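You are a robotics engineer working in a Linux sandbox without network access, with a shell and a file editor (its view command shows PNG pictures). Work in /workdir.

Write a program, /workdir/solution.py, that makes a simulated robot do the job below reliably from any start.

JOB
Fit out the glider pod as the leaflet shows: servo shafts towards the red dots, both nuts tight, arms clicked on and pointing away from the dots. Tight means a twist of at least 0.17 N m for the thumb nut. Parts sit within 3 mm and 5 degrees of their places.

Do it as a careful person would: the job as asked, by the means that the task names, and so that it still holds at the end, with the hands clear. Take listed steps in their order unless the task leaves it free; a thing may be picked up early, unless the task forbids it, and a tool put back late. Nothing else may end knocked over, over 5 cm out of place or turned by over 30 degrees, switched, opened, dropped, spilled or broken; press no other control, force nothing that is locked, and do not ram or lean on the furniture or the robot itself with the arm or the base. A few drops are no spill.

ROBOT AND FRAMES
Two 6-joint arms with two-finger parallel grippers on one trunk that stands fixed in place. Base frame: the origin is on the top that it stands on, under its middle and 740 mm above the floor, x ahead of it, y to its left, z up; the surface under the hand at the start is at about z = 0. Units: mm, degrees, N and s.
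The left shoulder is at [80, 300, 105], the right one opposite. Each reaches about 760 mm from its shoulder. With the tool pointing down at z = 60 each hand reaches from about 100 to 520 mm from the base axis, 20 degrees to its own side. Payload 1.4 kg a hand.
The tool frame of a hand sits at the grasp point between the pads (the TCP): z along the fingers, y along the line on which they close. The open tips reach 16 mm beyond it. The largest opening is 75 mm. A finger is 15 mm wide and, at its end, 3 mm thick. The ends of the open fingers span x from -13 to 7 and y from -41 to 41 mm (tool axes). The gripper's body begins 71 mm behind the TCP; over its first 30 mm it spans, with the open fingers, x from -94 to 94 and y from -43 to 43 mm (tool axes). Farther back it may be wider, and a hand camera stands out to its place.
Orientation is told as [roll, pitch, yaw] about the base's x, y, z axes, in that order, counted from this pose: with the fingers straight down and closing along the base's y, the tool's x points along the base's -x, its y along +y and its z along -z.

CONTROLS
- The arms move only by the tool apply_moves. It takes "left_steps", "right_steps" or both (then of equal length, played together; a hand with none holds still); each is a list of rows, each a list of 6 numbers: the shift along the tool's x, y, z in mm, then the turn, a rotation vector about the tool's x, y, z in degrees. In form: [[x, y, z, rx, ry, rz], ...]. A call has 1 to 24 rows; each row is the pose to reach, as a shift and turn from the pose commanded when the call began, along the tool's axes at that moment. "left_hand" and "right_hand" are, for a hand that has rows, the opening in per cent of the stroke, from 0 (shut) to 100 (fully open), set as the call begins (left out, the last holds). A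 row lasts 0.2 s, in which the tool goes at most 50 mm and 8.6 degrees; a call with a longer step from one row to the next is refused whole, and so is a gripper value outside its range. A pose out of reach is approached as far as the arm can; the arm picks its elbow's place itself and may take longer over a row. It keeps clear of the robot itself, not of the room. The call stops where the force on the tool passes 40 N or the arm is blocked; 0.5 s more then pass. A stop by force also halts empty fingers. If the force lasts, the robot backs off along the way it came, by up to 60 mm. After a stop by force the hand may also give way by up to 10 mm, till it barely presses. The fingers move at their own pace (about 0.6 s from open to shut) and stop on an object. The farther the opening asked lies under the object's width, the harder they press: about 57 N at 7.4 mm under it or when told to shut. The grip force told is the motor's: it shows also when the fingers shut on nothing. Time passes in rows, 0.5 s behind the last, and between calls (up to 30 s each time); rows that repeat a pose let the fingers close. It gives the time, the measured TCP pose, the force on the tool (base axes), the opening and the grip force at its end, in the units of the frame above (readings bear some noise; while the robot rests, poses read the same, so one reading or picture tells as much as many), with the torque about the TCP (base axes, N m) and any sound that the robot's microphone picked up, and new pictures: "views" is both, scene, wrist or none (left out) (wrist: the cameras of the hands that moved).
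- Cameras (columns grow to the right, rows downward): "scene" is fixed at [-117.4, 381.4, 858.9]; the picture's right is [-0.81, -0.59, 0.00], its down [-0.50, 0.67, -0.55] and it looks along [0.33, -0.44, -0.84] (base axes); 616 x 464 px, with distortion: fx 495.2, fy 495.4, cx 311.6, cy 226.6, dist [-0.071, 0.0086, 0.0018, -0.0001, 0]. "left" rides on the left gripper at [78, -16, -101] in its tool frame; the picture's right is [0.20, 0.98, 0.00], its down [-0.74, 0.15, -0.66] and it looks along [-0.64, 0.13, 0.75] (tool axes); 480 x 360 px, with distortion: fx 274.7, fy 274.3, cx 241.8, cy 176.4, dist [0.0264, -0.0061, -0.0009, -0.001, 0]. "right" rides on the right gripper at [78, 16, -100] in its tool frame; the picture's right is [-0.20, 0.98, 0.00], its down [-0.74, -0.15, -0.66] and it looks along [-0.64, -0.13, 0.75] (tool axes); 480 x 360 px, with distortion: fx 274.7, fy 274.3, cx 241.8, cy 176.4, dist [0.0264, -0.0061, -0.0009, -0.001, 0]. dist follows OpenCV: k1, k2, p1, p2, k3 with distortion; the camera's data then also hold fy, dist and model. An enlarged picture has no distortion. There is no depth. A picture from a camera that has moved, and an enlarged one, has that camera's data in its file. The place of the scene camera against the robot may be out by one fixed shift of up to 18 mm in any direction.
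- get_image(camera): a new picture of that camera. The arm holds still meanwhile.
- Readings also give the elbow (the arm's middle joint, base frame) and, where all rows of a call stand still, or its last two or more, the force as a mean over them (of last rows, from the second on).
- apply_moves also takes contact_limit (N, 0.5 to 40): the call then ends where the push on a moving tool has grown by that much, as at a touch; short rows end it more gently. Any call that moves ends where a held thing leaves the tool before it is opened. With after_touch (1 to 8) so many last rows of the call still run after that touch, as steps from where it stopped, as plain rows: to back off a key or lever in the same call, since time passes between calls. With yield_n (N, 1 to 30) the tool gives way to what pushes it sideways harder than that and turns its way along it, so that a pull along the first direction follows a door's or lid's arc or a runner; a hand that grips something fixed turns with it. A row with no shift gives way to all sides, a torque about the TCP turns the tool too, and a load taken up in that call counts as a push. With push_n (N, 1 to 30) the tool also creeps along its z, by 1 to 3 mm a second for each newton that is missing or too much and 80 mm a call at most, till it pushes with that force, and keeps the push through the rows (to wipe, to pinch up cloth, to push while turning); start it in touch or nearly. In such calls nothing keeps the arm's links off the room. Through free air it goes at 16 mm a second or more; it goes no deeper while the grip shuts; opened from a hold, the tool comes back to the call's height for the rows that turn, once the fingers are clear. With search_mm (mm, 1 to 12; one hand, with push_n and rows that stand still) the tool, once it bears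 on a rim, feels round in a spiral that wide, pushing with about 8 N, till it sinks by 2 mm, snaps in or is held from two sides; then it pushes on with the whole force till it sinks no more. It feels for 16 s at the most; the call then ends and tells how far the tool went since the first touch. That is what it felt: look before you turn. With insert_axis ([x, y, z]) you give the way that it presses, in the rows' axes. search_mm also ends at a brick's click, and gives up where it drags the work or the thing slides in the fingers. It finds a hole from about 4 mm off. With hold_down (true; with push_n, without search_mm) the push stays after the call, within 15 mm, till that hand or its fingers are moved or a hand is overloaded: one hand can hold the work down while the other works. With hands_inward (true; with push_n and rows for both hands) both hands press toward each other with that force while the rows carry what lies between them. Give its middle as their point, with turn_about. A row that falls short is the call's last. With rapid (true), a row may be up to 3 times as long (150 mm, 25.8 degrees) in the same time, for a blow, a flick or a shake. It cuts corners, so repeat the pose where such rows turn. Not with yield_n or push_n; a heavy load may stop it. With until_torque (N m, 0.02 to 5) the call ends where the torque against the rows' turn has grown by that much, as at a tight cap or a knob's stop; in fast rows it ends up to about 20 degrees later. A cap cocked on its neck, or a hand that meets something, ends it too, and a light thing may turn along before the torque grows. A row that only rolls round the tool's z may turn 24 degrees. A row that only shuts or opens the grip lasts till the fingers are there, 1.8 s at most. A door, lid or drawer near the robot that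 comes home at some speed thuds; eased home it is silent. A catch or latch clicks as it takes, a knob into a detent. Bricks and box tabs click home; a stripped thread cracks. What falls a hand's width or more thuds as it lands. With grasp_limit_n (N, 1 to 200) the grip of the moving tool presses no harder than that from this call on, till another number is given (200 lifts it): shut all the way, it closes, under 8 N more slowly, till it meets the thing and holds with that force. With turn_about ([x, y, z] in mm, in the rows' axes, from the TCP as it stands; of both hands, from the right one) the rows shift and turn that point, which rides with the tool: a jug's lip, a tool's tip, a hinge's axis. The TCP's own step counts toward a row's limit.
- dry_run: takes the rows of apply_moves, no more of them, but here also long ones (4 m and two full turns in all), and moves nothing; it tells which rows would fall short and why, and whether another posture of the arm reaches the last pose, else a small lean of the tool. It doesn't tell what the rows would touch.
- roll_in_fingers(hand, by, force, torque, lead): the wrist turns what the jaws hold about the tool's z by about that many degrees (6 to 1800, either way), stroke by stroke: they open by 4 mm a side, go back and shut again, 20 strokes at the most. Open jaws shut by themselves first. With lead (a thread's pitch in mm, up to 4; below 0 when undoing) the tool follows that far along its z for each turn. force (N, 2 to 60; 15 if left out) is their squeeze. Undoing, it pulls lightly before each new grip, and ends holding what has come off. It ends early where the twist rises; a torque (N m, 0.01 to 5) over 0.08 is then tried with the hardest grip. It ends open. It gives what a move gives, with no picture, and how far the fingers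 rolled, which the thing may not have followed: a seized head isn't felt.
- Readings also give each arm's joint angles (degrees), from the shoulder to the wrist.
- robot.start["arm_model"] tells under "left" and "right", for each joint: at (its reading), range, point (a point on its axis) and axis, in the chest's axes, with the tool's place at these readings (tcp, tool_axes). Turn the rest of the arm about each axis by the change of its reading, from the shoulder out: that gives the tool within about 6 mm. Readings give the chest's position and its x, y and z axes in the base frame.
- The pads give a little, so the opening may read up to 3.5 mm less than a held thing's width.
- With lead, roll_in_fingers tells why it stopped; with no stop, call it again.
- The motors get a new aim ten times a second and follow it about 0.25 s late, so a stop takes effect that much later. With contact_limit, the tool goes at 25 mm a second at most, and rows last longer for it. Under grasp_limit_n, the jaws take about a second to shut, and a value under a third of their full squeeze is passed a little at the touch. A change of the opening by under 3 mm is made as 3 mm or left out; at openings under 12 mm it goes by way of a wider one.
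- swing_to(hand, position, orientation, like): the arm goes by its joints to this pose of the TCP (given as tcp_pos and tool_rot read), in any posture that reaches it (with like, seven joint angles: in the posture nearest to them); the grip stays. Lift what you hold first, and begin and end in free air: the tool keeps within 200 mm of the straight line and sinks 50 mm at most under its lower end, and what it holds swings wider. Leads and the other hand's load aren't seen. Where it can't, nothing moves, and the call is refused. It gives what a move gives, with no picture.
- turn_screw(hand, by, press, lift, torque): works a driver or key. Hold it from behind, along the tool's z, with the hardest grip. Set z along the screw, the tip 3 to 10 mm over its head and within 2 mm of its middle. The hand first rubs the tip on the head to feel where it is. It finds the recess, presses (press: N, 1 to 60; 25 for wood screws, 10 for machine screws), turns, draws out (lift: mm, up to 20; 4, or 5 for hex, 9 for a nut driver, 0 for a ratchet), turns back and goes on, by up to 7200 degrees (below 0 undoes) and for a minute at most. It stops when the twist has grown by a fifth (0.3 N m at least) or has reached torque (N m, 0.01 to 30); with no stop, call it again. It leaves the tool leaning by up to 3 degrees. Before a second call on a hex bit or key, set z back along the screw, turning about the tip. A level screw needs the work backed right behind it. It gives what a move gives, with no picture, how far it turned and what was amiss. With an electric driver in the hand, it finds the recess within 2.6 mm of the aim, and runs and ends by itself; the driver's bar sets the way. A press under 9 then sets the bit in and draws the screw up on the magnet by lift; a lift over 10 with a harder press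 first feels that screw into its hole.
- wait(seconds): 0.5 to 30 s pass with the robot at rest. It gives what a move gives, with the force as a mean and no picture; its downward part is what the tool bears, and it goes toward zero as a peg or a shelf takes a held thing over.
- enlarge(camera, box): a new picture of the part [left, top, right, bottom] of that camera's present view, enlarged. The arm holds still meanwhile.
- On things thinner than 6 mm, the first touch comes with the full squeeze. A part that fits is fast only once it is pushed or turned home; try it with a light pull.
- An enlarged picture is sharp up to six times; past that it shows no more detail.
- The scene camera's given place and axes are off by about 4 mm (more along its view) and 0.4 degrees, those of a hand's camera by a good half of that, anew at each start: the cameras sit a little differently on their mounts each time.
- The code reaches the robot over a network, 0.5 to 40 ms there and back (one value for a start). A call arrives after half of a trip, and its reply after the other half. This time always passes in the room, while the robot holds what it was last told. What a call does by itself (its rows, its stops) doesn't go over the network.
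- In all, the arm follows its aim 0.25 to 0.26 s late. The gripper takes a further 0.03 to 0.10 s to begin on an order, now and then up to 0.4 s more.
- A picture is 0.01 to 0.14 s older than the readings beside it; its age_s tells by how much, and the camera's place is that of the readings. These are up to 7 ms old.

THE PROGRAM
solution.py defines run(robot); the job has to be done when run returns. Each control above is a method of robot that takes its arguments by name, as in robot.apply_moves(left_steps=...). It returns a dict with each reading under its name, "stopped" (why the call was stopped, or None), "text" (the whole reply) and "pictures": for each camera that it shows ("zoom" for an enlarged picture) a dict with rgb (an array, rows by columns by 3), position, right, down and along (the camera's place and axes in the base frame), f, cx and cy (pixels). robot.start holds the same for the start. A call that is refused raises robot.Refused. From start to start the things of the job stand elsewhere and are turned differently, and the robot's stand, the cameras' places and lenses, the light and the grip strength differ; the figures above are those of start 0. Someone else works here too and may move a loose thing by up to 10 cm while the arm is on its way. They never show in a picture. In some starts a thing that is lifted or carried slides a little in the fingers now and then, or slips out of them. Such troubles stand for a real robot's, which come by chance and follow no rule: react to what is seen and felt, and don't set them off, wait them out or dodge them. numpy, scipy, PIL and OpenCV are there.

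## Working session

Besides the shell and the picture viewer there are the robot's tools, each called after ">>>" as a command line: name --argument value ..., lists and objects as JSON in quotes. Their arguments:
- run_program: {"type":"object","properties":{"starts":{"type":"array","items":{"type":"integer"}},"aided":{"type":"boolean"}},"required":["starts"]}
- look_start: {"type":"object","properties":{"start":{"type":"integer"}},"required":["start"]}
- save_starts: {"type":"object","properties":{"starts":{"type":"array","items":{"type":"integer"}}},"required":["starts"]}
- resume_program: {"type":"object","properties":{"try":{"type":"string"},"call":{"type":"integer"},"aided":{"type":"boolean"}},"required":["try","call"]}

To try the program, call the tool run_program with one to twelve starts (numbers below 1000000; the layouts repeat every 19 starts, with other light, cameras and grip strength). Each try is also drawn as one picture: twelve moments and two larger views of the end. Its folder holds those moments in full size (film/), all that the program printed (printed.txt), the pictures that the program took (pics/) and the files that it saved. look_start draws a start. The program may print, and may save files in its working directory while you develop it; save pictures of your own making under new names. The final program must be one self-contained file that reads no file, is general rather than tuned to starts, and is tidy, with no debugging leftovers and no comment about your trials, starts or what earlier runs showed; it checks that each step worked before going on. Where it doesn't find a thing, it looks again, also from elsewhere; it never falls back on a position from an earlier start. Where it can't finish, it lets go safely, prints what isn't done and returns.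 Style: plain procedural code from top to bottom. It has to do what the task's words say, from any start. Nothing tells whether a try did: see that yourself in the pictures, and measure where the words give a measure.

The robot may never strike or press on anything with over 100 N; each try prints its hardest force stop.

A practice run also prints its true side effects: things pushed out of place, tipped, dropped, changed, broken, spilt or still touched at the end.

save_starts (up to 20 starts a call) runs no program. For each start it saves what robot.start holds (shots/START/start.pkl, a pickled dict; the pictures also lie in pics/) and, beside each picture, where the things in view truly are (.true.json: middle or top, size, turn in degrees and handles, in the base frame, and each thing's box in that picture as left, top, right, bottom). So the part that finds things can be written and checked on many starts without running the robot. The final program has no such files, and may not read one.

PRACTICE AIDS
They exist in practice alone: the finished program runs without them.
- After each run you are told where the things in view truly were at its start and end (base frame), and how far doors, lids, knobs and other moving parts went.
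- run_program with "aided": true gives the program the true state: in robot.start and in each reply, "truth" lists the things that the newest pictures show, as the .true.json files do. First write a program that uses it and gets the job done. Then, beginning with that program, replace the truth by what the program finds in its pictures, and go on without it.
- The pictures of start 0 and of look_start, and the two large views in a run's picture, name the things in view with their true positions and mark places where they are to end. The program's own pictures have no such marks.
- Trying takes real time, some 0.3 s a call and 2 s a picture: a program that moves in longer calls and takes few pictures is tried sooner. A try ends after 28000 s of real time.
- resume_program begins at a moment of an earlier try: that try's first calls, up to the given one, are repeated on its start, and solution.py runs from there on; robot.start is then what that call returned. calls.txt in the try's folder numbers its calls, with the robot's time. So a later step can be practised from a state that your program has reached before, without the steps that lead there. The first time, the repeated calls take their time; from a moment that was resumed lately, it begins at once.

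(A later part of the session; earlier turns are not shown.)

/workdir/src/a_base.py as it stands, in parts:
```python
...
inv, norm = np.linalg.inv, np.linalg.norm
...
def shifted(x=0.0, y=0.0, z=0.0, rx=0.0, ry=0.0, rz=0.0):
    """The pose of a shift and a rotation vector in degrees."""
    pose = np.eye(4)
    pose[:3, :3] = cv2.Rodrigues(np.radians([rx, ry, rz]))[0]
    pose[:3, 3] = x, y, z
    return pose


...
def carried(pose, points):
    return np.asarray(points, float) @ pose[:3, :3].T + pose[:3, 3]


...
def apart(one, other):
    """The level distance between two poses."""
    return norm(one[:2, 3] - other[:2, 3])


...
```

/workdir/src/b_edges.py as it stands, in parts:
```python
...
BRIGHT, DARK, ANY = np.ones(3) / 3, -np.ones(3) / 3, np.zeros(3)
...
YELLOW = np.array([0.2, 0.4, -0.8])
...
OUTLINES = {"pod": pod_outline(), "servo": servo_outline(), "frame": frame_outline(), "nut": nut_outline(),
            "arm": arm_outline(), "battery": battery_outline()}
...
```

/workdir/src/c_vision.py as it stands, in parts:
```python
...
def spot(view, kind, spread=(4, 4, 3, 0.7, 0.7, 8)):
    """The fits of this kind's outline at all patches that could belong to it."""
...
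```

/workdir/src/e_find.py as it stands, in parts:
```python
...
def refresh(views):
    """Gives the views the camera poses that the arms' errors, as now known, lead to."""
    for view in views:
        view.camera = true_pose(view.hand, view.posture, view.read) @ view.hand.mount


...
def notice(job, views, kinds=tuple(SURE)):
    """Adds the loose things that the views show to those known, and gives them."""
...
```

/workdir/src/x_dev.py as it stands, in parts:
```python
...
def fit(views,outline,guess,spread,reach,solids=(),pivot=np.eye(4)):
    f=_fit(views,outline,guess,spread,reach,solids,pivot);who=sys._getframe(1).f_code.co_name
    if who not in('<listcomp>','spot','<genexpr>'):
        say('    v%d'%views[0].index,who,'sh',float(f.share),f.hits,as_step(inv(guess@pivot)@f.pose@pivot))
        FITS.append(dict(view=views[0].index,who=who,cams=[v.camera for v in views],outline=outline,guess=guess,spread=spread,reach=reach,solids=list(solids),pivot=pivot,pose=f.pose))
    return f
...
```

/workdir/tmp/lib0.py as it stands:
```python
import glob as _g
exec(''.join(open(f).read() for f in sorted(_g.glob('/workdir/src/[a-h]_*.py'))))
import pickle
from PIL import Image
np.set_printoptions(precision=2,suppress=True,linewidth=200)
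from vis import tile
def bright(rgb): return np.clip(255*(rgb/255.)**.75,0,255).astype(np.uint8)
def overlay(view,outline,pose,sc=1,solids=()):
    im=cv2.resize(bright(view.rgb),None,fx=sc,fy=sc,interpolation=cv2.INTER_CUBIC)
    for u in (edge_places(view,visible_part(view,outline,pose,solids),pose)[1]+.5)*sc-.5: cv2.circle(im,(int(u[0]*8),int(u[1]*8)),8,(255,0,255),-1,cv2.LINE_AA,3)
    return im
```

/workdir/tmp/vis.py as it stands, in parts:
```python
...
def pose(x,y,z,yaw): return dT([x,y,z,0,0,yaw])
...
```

>>> run_program --starts '[1]'

```text
start 1: the program ran to its end; ended at 468 s after 436 calls; force stops 0; side effects: none; picture: runs/021_start1/film.png
truly, at the start (base frame, mm): standard servo middle [464.0, 234.0, 23.0], turned 32.0 degrees; standard servo middle [395.0, 51.0, 23.0], turned -107.0 degrees; standard servo middle [419.0, 136.0, 23.0], turned -106.0 degrees; clamp frame middle [414.0, -85.0, 18.0], turned -90.0 degrees; receiver battery middle [397.0, 225.0, 15.0], turned 45.0 degrees; servo arm middle [282.0, -243.0, 21.0], turned -90.0 degrees; servo arm middle [334.0, -243.0, 21.0], turned -90.0 degrees; servo arm middle [386.0, -243.0, 21.0], turned -90.0 degrees; thumb nut middle [483.0, -55.0, 7.0], turned 13.0 degrees; thumb nut middle [243.0, -318.0, 7.0], turned -38.0 degrees; top spar middle [394.0, 343.0, 15.0], turned 0.0 degrees; top spar middle [394.0, 374.0, 15.0], turned 0.0 degrees; trailing edge strip middle [394.0, 405.0, 18.0], turned 0.0 degrees; leading edge strip middle [394.0, 436.0, 20.0], turned 0.0 degrees; slotted spar middle [394.0, 467.0, 19.0], turned 0.0 degrees; slotted spar middle [394.0, 498.0, 19.0], turned 0.0 degrees
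truly, at the end (base frame, mm): standard servo middle [464.0, 234.0, 23.0], turned 32.0 degrees; standard servo middle [395.0, 51.0, 23.0], turned -107.0 degrees; standard servo middle [419.0, 136.0, 23.0], turned -106.0 degrees; clamp frame middle [414.0, -85.0, 18.0], turned -90.0 degrees; receiver battery middle [397.0, 225.0, 15.0], turned 45.0 degrees; servo arm middle [282.0, -243.0, 21.0], turned -90.0 degrees; servo arm middle [334.0, -243.0, 21.0], turned -90.0 degrees; servo arm middle [386.0, -243.0, 21.0], turned -90.0 degrees; thumb nut middle [483.0, -55.0, 7.0], turned 13.0 degrees; thumb nut middle [243.0, -318.0, 7.0], turned -38.0 degrees; trailing edge strip middle [394.0, 405.0, 18.0], turned 0.0 degrees; top spar middle [394.0, 374.0, 15.0], turned 0.0 degrees; top spar middle [394.0, 343.0, 15.0], turned 0.0 degrees; leading edge strip middle [394.0, 436.0, 20.0], turned 0.0 degrees; slotted spar middle [394.0, 467.0, 19.0], turned 0.0 degrees; slotted spar middle [394.0, 498.0, 19.0], turned 0.0 degrees
```

```bash
cd /workdir && cat > tmp/t_pos.py <<'E'
import pickle,sys,numpy as np
np.set_printoptions(precision=2,suppress=True,linewidth=200)
R=pickle.load(open(f'/workdir/runs/{sys.argv[1]}/R.pkl','rb'))
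for S in sorted({r[2] for r in R}):
    rs=[r[3] for r in R if r[2]==S]
    f=np.array([np.hypot(*e[-1,:2]) for e in rs]);h=np.array([np.hypot(*e[-2,:2]) for e in rs])
    print(S,'calls %.1f'%np.mean([len(e) for e in rs]),'hover',h.mean().round(2),h.max().round(2),'final',f.mean().round(2),f.max().round(2),'zh',np.array([e[-2,2] for e in rs]).round(1),'rot',np.abs([e[-1,3:] for e in rs]).max(0))
for r in R[:4]+R[28:32]: print(r[:3]);print(r[3])
E
python tmp/t_pos.py 021_start1; cut -c1-150 runs/021_start1/log.txt | head -3
```

```text
A calls 5.2 hover 0.59 1.51 final 0.85 1.77 zh [ 0.6 -1.5  1.7 -0.9  0.2 -0.5 -0.2 -0.7 -0.1  1.5  0.5 -0.2 -0.9 -0.6  0.2 -0.5 -0.5 -1. ] rot [0.2 0.5 0.4]
B calls 4.0 hover 0.53 1.39 final 0.78 1.76 zh [-2.6  1.2 -0.7  1.7 -0.8  1.5 -1.3  0.  -1.   2.4 -0.8  0.4  0.4 -0.6 -1.2 -0.4 -0.6 -0.4] rot [0.3 0.3 0.3]
C calls 6.0 hover 0.58 1.14 final 0.76 1.63 zh [ 0.4  0.4  0.7 -0.6 -0.1  0.6  0.5 -0.8  1.2  0.1 -1.4  0.2  0.9 -0.2  0.1  0.7  1.2 -0.4] rot [0.3 0.3 0.3]
D calls 4.6 hover 0.75 2.15 final 0.77 1.86 zh [-0.5 -0.1  1.6  1.2  0.8  2.5 -1.5 -0.2  1.5 -0.5 -0.5  1.6  0.7 -0.5  1.6  1.2 -0.3 -0.2] rot [0.3 0.5 0.4]
('left', 70, 'A')
[[-0.44 -0.22  2.1   0.2  -0.7   0.3 ]
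 [ 0.06  0.08 -0.3  -0.1   0.1   0.  ]
 [ 0.26 -0.22  0.6  -0.1   0.1   0.  ]
 [ 0.56 -0.62  2.7   0.    0.    0.  ]]
('left', 70, 'B')
[[ 1.46 -0.52  3.2  -0.   -0.7  -0.3 ]
 [-0.84 -0.12  1.    0.    0.    0.2 ]
 [ 1.56  0.38  0.2   0.   -0.1   0.  ]
 [-1.34  0.38 -2.6  -0.2   0.3  -0.1 ]
 [-1.74  0.28 -2.4  -0.2   0.3  -0.1 ]]
('left', 70, 'C')
[[-0.54 -1.12  2.4   0.1  -0.3   0.6 ]
 [ 0.96 -0.02  0.8   0.   -0.1   0.2 ]
 [-0.94  0.48 -0.6  -0.1   0.3  -0.2 ]
 [ 1.16  0.38 -0.7   0.2  -0.1  -0.1 ]
 [-0.44  0.38  0.4  -0.1   0.1   0.  ]
 [ 0.66  0.88  2.4  -0.   -0.1  -0.1 ]]
('left', 70, 'D')
[[ 0.06 -0.42  4.    0.1  -0.6   0.1 ]
 [ 0.86 -0.42  1.8   0.2  -0.2   0.1 ]
 [-1.14 -0.42 -1.   -0.    0.1   0.2 ]
 [-0.04  0.28 -0.5  -0.    0.   -0.1 ]
 [ 0.06  0.28 -0.2  -0.    0.   -0.1 ]]
('left', 0, 'A')
[[-0.7  1.4  2.3 -0.1  0.1  0. ]
 [ 1.4 -0.1  2.2 -0.1 -0.3 -0. ]
 [-0.7 -0.8 -1.9 -0.1 -0.3  0.1]
 [-1.   0.4 -0.8  0.1  0.4 -0.1]
 [ 0.9 -0.2 -0.1  0.1  0.1 -0. ]
 [-0.5 -0.5 -0.7  0.1  0.2 -0. ]
 [ 0.8 -0.6  1.1  0.1 -0.2  0. ]]
('left', 0, 'B')
[[ 1.2  0.9  3.3 -0.1 -0.3 -0. ]
 [ 0.7  1.5  0.4  0.1 -0.2  0. ]
 [-0.3 -0.4  0.  -0.2  0.  -0.1]
 [-0.7 -0.5  0.9 -0.2  0.  -0.1]]
('left', 0, 'C')
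[[ 0.   1.   1.9 -0.   0.1  0.2]
 [ 1.6  0.7  1.   0.2 -0.5 -0.2]
 [ 0.2 -0.2  0.2 -0.  -0.2 -0.1]
 [-0.2 -0.4  1.  -0.1 -0.1 -0.1]
 [-0.2 -0.2 -0.8  0.   0.5 -0.1]
 [ 0.3 -0.3 -0.5  0.   0.3 -0.1]]
('left', 0, 'D')
[[ 1.8  2.5  4.1 -0.2 -0.5  0.4]
 [ 0.6  0.3  0.8 -0.1 -0.1 -0.1]
 [-0.5  0.2 -1.6 -0.1  0.  -0.1]
 [-0.4 -0.6 -0.2 -0.1  0.  -0.1]
 [-0.5 -0.4  0.4 -0.1  0.  -0.1]]
```

```bash
cd /workdir/tmp && cat > t_nut.py <<'E'
from lib0 import *
import collections
res=collections.defaultdict(list)
for n in range(100,109):
    V,F,job=pickle.load(open(f'/workdir/runs/020_start{n}/views.pkl','rb'));seen=set();cnt=collections.Counter()
    for f in F:
        if len(f['outline'])!=len(OUTLINES['nut']) or f['view'] in seen: continue
        seen.add(f['view']);who=f['who']+('_pod' if f['who']=='find_held' and f['guess'][2,3]>60 else '')
        if who=='find_again': who+='_near' if norm(f['cams'][0][:3,3]-f['guess'][:3,3])<170 else '_far'
        cnt[who]+=1
        if cnt[who]>5: continue
        vs=[SimpleNamespace(**{**vars(v),'rgb':v.rgb.astype(np.float32),'camera':c,'hidden':None if 'held' in who else v.hidden}) for v,c in zip(V[f['view']],f['cams'])]
        for name,col in dict(Y=YELLOW,B=(0.05,0.3,-0.9),B2=(-0.15,0.4,-0.9),ANY=ANY).items():
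            o=OUTLINES['nut'].copy();o[:32,10:]=col
            r=fit(vs,o,f['guess'],f['spread'],f['reach'],f['solids'],f['pivot'])
            r0=fit(vs,o,shifted(35,20)@f['guess'],f['spread'],f['reach'],(),f['pivot'])
            res[who,name].append((r.share,norm(r.pose[:3,3]-f['pose'][:3,3]),r0.share))
for k in sorted(res):
    a=np.array(res[k]);print(k,len(a),'share',np.percentile(a[:,0],[0,10,50]),'moved',np.percentile(a[:,1],[50,90,100]),'false',np.percentile(a[:,2],[50,100]))
E
OMP_NUM_THREADS=1 python t_nut.py
```

```text
('find_again_far', 'ANY') 37 share [0.16 0.57 0.77] moved [1.1  3.99 6.5 ] false [0.   0.22]
('find_again_far', 'B') 37 share [0.12 0.42 0.69] moved [2.35 4.74 9.74] false [0.   0.14]
('find_again_far', 'B2') 37 share [0.11 0.37 0.65] moved [ 3.08  5.1  10.31] false [0.   0.14]
('find_again_far', 'Y') 37 share [0.09 0.39 0.72] moved [0. 0. 0.] false [0.   0.13]
('find_again_near', 'ANY') 37 share [0.   0.53 0.78] moved [ 0.46  1.17 15.9 ] false [0.  0.2]
('find_again_near', 'B') 37 share [0.   0.7  0.86] moved [0.26 0.68 0.96] false [0.   0.12]
('find_again_near', 'B2') 37 share [0.   0.66 0.82] moved [0.33 0.83 1.21] false [0.   0.12]
('find_again_near', 'Y') 37 share [0.   0.54 0.85] moved [0. 0. 0.] false [0.   0.12]
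('find_held', 'ANY') 36 share [0.3  0.59 0.7 ] moved [0.03 0.07 5.02] false [0.   0.09]
('find_held', 'B') 36 share [0.55 0.66 0.74] moved [0.02 0.05 0.11] false [0.   0.07]
('find_held', 'B2') 36 share [0.56 0.65 0.74] moved [0.02 0.05 0.09] false [0.   0.07]
('find_held', 'Y') 36 share [0.49 0.58 0.71] moved [0. 0. 0.] false [0. 0.]
('find_held_pod', 'ANY') 38 share [0.44 0.5  0.65] moved [0.09 0.18 0.25] false [0.   0.17]
('find_held_pod', 'B') 38 share [0.49 0.53 0.6 ] moved [0.11 0.26 0.47] false [0.   0.11]
('find_held_pod', 'B2') 38 share [0.47 0.52 0.62] moved [0.11 0.26 0.48] false [0.   0.12]
('find_held_pod', 'Y') 38 share [0.3  0.36 0.45] moved [0. 0. 0.] false [0.   0.11]
('in_place', 'ANY') 5 share [0.68 0.72 0.8 ] moved [0.1  0.14 0.15] false [0.05 0.35]
('in_place', 'B') 5 share [0.65 0.66 0.7 ] moved [0.05 0.13 0.14] false [0.   0.11]
('in_place', 'B2') 5 share [0.67 0.68 0.73] moved [0.05 0.09 0.11] false [0.   0.09]
('in_place', 'Y') 5 share [0.43 0.45 0.51] moved [0. 0. 0.] false [0.   0.07]
```

```bash
cd /workdir/tmp && cat > t_stock.py <<'E'
# t_stock.py RUNPREFIX starts.. : re-runs notice on the stock views, compares with the layout's truth
from lib0 import *
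import sys,glob,json,re
NAMES={'servo':'standard servo','nut':'thumb nut','arm':'servo arm','frame':'clamp frame','battery':'receiver battery'}
def truth(n):
    T={}
    for f in glob.glob(f'/workdir/shots/{n%19}/pics/*.true.json'):
        d=json.load(open(f));d=d if isinstance(d,list) else d.get('things',d)
        for t in d: T[(t['name'],)+tuple(np.round(t['centre'][:2]))]=t
    return list(T.values())
for n in map(int,sys.argv[2:]):
    V,F,job=pickle.load(open(f'/workdir/runs/{sys.argv[1]}_start{n}/views.pkl','rb'))
    ck=sorted(glob.glob(f'/workdir/runs/{sys.argv[1]}_start{n}/ck_*.pkl'),key=lambda s:int(re.findall(r'(\d+).pkl',s)[0]))[0]
    job=pickle.load(open(ck,'rb'))[0];job.things=[job.pod];hands={h.name:h for h in job.hands}
    first=min(f['view'] for f in F if f['who']=='find_again')
    vs=[SimpleNamespace(**{**vars(v[0]),'rgb':v[0].rgb.astype(np.float32),'hand':hands[v[0].hand]}) for v in V[:first] if len(v)==1]
    refresh(vs);notice(job,vs);T=truth(n);out=[]
    for kind,name in NAMES.items():
        c=[carried(t.pose,(-10.6 if kind=='arm' else 0,0,0)) for t in job.things if t.kind==kind];tt=[np.array(t['centre']) for t in T if re.sub(r' \d+$','',t['name'])==name]
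        off=np.array(job.pod.pose[:2,3])
        d=[min([norm(x[:2]-y[:2]) for x in c] or [999]) for y in tt]
        out.append('%s %d/%d %s'%(kind,len(c),len(tt),np.round(d).astype(int)))
    print(n,' '.join(out))
E
ls ../shots | head -30 | tr '\n' ' '; head -c 500 ../shots/0/pics/000_scene.true.json; cd ..; sed -i 's/^YELLOW = .*/YELLOW = np.array([0.05, 0.3, -0.9])/' src/b_edges.py; cd tmp; (OMP_NUM_THREADS=1 python t_stock.py 020 100 101 102 103 104 105 & OMP_NUM_THREADS=1 python t_stock.py 020 106 107 108 109 110 111; wait)
```

```text
0 1 10 11 12 13 14 15 16 17 18 2 3 4 5 6 7 8 9 {"time_s": 0.0, "things": [{"name": "standard servo", "centre": [398.0, -132.0, 23.0], "size": [20.0, 54.0, 46.0], "yaw": -71.0, "tilt": 0, "foot_top_z": [0.0, 46.0], "box": [251, 150, 276, 171]}, {"name": "standard servo", "centre": [329.0, 180.0, 23.0], "size": [20.0, 54.0, 46.0], "yaw": -80.0, "tilt": 0, "foot_top_z": [0.0, 46.0], "box": [186, 269, 203, 289]}, {"name": "standard servo", "centre": [324.0, 120.0, 23.0], "size": [20.0, 54.0, 46.0], "yaw": 137.0, "tilt": 0, "foot_top_z": [0.0, 46100 servo 3/3 [3 4 3] nut 2/2 [14  6] arm 3/2 [12 12] frame 1/1 [9] battery 1/1 [9]
101 servo 3/3 [19 15 21] nut 2/2 [15 14] arm 4/3 [17 18 18] frame 1/1 [18] battery 1/1 [18]
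102 servo 3/3 [13 10 11] nut 2/2 [7 7] arm 3/3 [7 7 7] frame 1/1 [7] battery 1/0 []
103 servo 3/3 [24 20 25] nut 2/2 [15 21] arm 3/3 [21 22 24] frame 1/1 [23] battery 1/1 [24]
104 servo 3/3 [16 13 11] nut 2/2 [12 10] arm 3/3 [12 11 13] frame 1/1 [10] battery 1/1 [11]
105 servo 3/3 [20 18 17] nut 2/1 [16] arm 3/3 [19 16 18] frame 1/1 [16] battery 1/1 [21]
106 servo 3/3 [12 14 15] nut 2/1 [16] arm 3/3 [12 14 14] frame 1/1 [13] battery 1/1 [13]
107 servo 3/3 [19 17 25] nut 2/2 [23 20] arm 3/3 [23 22 21] frame 1/1 [18] battery 1/1 [19]
108 servo 3/3 [5 8 3] nut 2/2 [10 12] arm 3/3 [16 14 13] frame 1/1 [8] battery 1/1 [3]
109 servo 3/3 [10  7  9] nut 1/1 [7] arm 3/3 [7 8 9] frame 1/1 [8] battery 1/1 [12]
110 servo 3/3 [7 1 7] nut 2/2 [15  9] arm 4/3 [16 16 15] frame 1/1 [6] battery 1/1 [6]
111 servo 3/2 [22 23] nut 2/2 [22 23] arm 4/3 [23 22 21] frame 1/1 [22] battery 1/1 [22]
```

```bash
cd /workdir/tmp && cat > t_cand.py <<'E'
from lib0 import *
import sys,glob,re
kind=sys.argv[2]
for n in map(int,sys.argv[3:]):
    V,F,job=pickle.load(open(f'/workdir/runs/{sys.argv[1]}_start{n}/views.pkl','rb'))
    ck=sorted(glob.glob(f'/workdir/runs/{sys.argv[1]}_start{n}/ck_*.pkl'),key=lambda s:int(re.findall(r'(\d+).pkl',s)[0]))[0]
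    job=pickle.load(open(ck,'rb'))[0];hands={h.name:h for h in job.hands}
    first=min(f['view'] for f in F if f['who']=='find_again')
    vs=[SimpleNamespace(**{**vars(v[0]),'rgb':v[0].rgb.astype(np.float32),'hand':hands[v[0].hand]}) for v in V[:first] if len(v)==1]
    refresh(vs);C=[]
    for v in vs:
        for one in spot(v,kind):
            if one.share<0.45 or one.hits<0.5*len(OUTLINES[kind]): continue
            s=[c for c in C if apart(c[0],one.pose)<16]
            if not s: s=[(one.pose,[])];C+=s
            s[0][1].append(round(one.share*100))
    print(n,' ; '.join('%s %s'%(np.round((inv(job.pod.pose)@c[0])[:3,3]).astype(int),sorted(c[1])[::-1][:3]) for c in C))
E
(OMP_NUM_THREADS=1 python t_cand.py 020 nut 100 101 102 103 104 105 & OMP_NUM_THREADS=1 python t_cand.py 020 nut 106 107 108 109 110 111; wait); OMP_NUM_THREADS=1 python t_cand.py 020 arm 101 110 111
```

```text
106 [  50 -279    0] [89, 89, 86] ; [  69 -108   -2] [75]
107 [-136 -209   -1] [98, 86, 84] ; [ 214 -248   -2] [98, 95, 95]
108 [ 131 -298    4] [95, 93, 93] ; [  51 -174    1] [95, 84] ; [105 154   1] [50]
109 [  42 -313   -1] [86, 84, 84] ; [  24 -180    5] [57]
110 [ 182 -292    1] [100, 98, 98] ; [ 194 -171    0] [100, 100, 98]
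111 [ -77 -354   -3] [91, 89, 86] ; [ 184 -255   -2] [95, 86, 86]
100 [232 -45  -4] [95, 91, 89] ; [  92 -366   -1] [100, 95, 80]
101 [122  53   1] [100, 100, 98] ; [-184 -150    0] [100, 98, 89]
102 [ 215 -156   -1] [95, 93, 93] ; [  73 -167    0] [93, 91, 86]
103 [-183  -34    0] [98, 98, 98] ; [ -79 -378   -1] [89]
104 [ 202 -192   -1] [93, 86, 70] ; [  66 -383   -2] [100, 89, 89] ; [174 103  -2] [52]
105 [ 194 -241   -2] [95, 93, 89] ; [ -11 -391   -3] [98, 86]
101 [   7 -247   15] [100, 100, 90] ; [320 -36  15] [50] ; [ 112 -243   16] [98, 76, 76] ; [  60 -243   16] [88, 84, 76] ; [204 231  18] [64, 58] ; [  6 406  15] [78]
110 [   7 -247   15] [94, 90, 78] ; [ 112 -246   17] [100, 100, 100] ; [  61 -246   15] [100, 100, 98] ; [125 132  17] [76, 62, 54]
111 [213 297  17] [76, 54, 52] ; [244  78  16] [50] ; [ 112 -245   17] [98, 96, 91] ; [  60 -245   18] [100, 100, 98] ; [   7 -246   19] [100, 100, 100] ; [291  52  14] [54]
```

```bash
cd /workdir && cat > tmp/t_slide.py <<'E'
import glob,re,sys,numpy as np
for f in sorted(glob.glob(f'/workdir/runs/{sys.argv[1]}*/log.txt')):
    kind=None;out=[];prev=''
    for l in open(f):
        if l.startswith('WAY'): kind=l.split()[2]
        m=re.match(r'\s+(v\d+) find_held sh (\S+) \d+ \[(.*)\]',l)
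        if m:
            d=np.array(m[3].split(),float)
            if (np.linalg.norm(d[:3])>1.9 or np.linalg.norm(d[3:])>2) and float(m[2])>0.45: out.append('%s %s%s %s %s'%(kind,m[1],'(pick)' if 'find_again' in prev else '',m[2],np.round(d,1)))
        prev=l
    if out: print(f.split('/')[3],*out[:5],sep='\n    ')
E
python tmp/t_slide.py 020
```

```text
020_start100
    servo v39(pick) 0.90 [-0.   0.1  0.  -0.3 -3.6  0.3]
    servo v49(pick) 0.82 [-0.2  0.1 -0.1  0.5 -2.9 -0.2]
    nut v186 0.76 [-2.   0.2  0.5  0.1  1.5  0.1]
020_start101
    frame v94(pick) 0.89 [-0.3 -0.  -2.7  0.6 -0.5  0.2]
020_start104
    nut v88(pick) 0.58 [2.6 0.1 0.  0.  0.  0. ]
    nut v88 0.58 [ 2.3  0.   0.5  0.  -0.7  0. ]
020_start105
    frame v66(pick) 0.92 [ 1.8  0.   0.9  0.1 -0.1  0.2]
020_start106
    nut v104 0.52 [-2.7  0.5  1.5  0.1 -0.3  0. ]
020_start107
    nut v151 0.76 [ 2.8  0.3 -1.9  0.   1.3 -0. ]
020_start108
    frame v91 0.87 [ 0.2  0.  -0.   0.4 -5.4  0.4]
    frame v98 0.92 [ 0.   0.  -0.8  0.8  3.3  0.1]
020_start109
    servo v38(pick) 0.89 [ 0.1 -0.2  0.3 -0.6 -2.3  0.3]
    servo v46(pick) 0.88 [ 0.4 -0.2 -0.3 -0.1 -2.2 -0.3]
```

```bash
cd /workdir && for n in 100 101 102 103 106; do echo -n "$n: "; grep -E 'twist|screw' runs/020_start$n/log.txt | awk '{if($1=="twist") printf "%s%s ", ($2==3?"*":""), $3; else printf "| "}'; grep -m1 'enter True \[.* w 2[23]' runs/020_start$n/log.txt | cut -c1-150; done
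```

```text
100: 0.00 0.06 0.01 0.06 0.05 0.01 -0.02 0.04 0.05 0.08 0.05 0.07 0.07 0.10 *0.11 *0.11 *0.10 *0.14 *0.17 *0.16 *0.22 *0.25 *0.20 *0.35 *0.33 *0.36 |   #599 enter True [-0.31 -0.23  5.27  0.27 -0.15  0.16] F [-0.3 -1.3  0.8] M [0.03 0.08 0.02] w 22.90 59.20 t 661.30
101: 0.07 0.02 0.03 -0.01 0.04 0.04 0.06 0.07 0.07 0.00 0.07 0.03 0.03 0.13 *0.18 *0.24 *0.23 *0.27 *0.34 |   #602 enter True [-0.34 -0.63  5.82  0.07 -0.23 -0.04] F [ 1.  -2.6  2.2] M [ 0.24 -0.06  0.02] w 23.10 59.00 t 680.10
102: 0.09 0.03 0.05 0.00 0.07 0.05 0.05 0.02 0.06 0.03 0.04 0.07 0.04 0.10 *0.12 *0.10 *0.14 *0.18 *0.19 *0.23 *0.23 *0.21 *0.29 *0.31 *0.43 |   #325 enter True [ 0.08 -0.94  4.87 -0.1  -0.03  0.29] F [-0.9  0.9  2. ] M [-0.06  0.    0.01] w 22.80 58.40 t 348.20
103: 0.09 0.03 0.03 0.03 0.03 0.04 0.07 0.05 0.10 0.03 0.06 -0.01 0.04 0.09 *0.15 *0.20 *0.21 *0.19 *0.21 *0.26 *0.30 *0.33 *0.34 |   #359 enter True [-0.26 -0.02  4.59  0.06 -0.36  0.47] F [-0.1 -0.1 -0.9] M [ 0.13  0.22 -0.05] w 22.90 59.10 t 392.30
106: 0.05 0.07 0.07 0.05 0.04 0.02 0.04 0.05 0.03 0.05 0.02 0.03 0.06 0.12 *0.16 *0.16 *0.16 *0.23 *0.17 *0.12 *0.07 *0.13 *0.20 *0.31 *0.26 *0.33 *0.40 |   #447 enter True [ 0.52 -0.23  5.67  0.24 -0.22  0.24] F [2.1 3.5 1.9] M [-0.03  0.21 -0.04] w 23.00 53.30 t 478.80
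```

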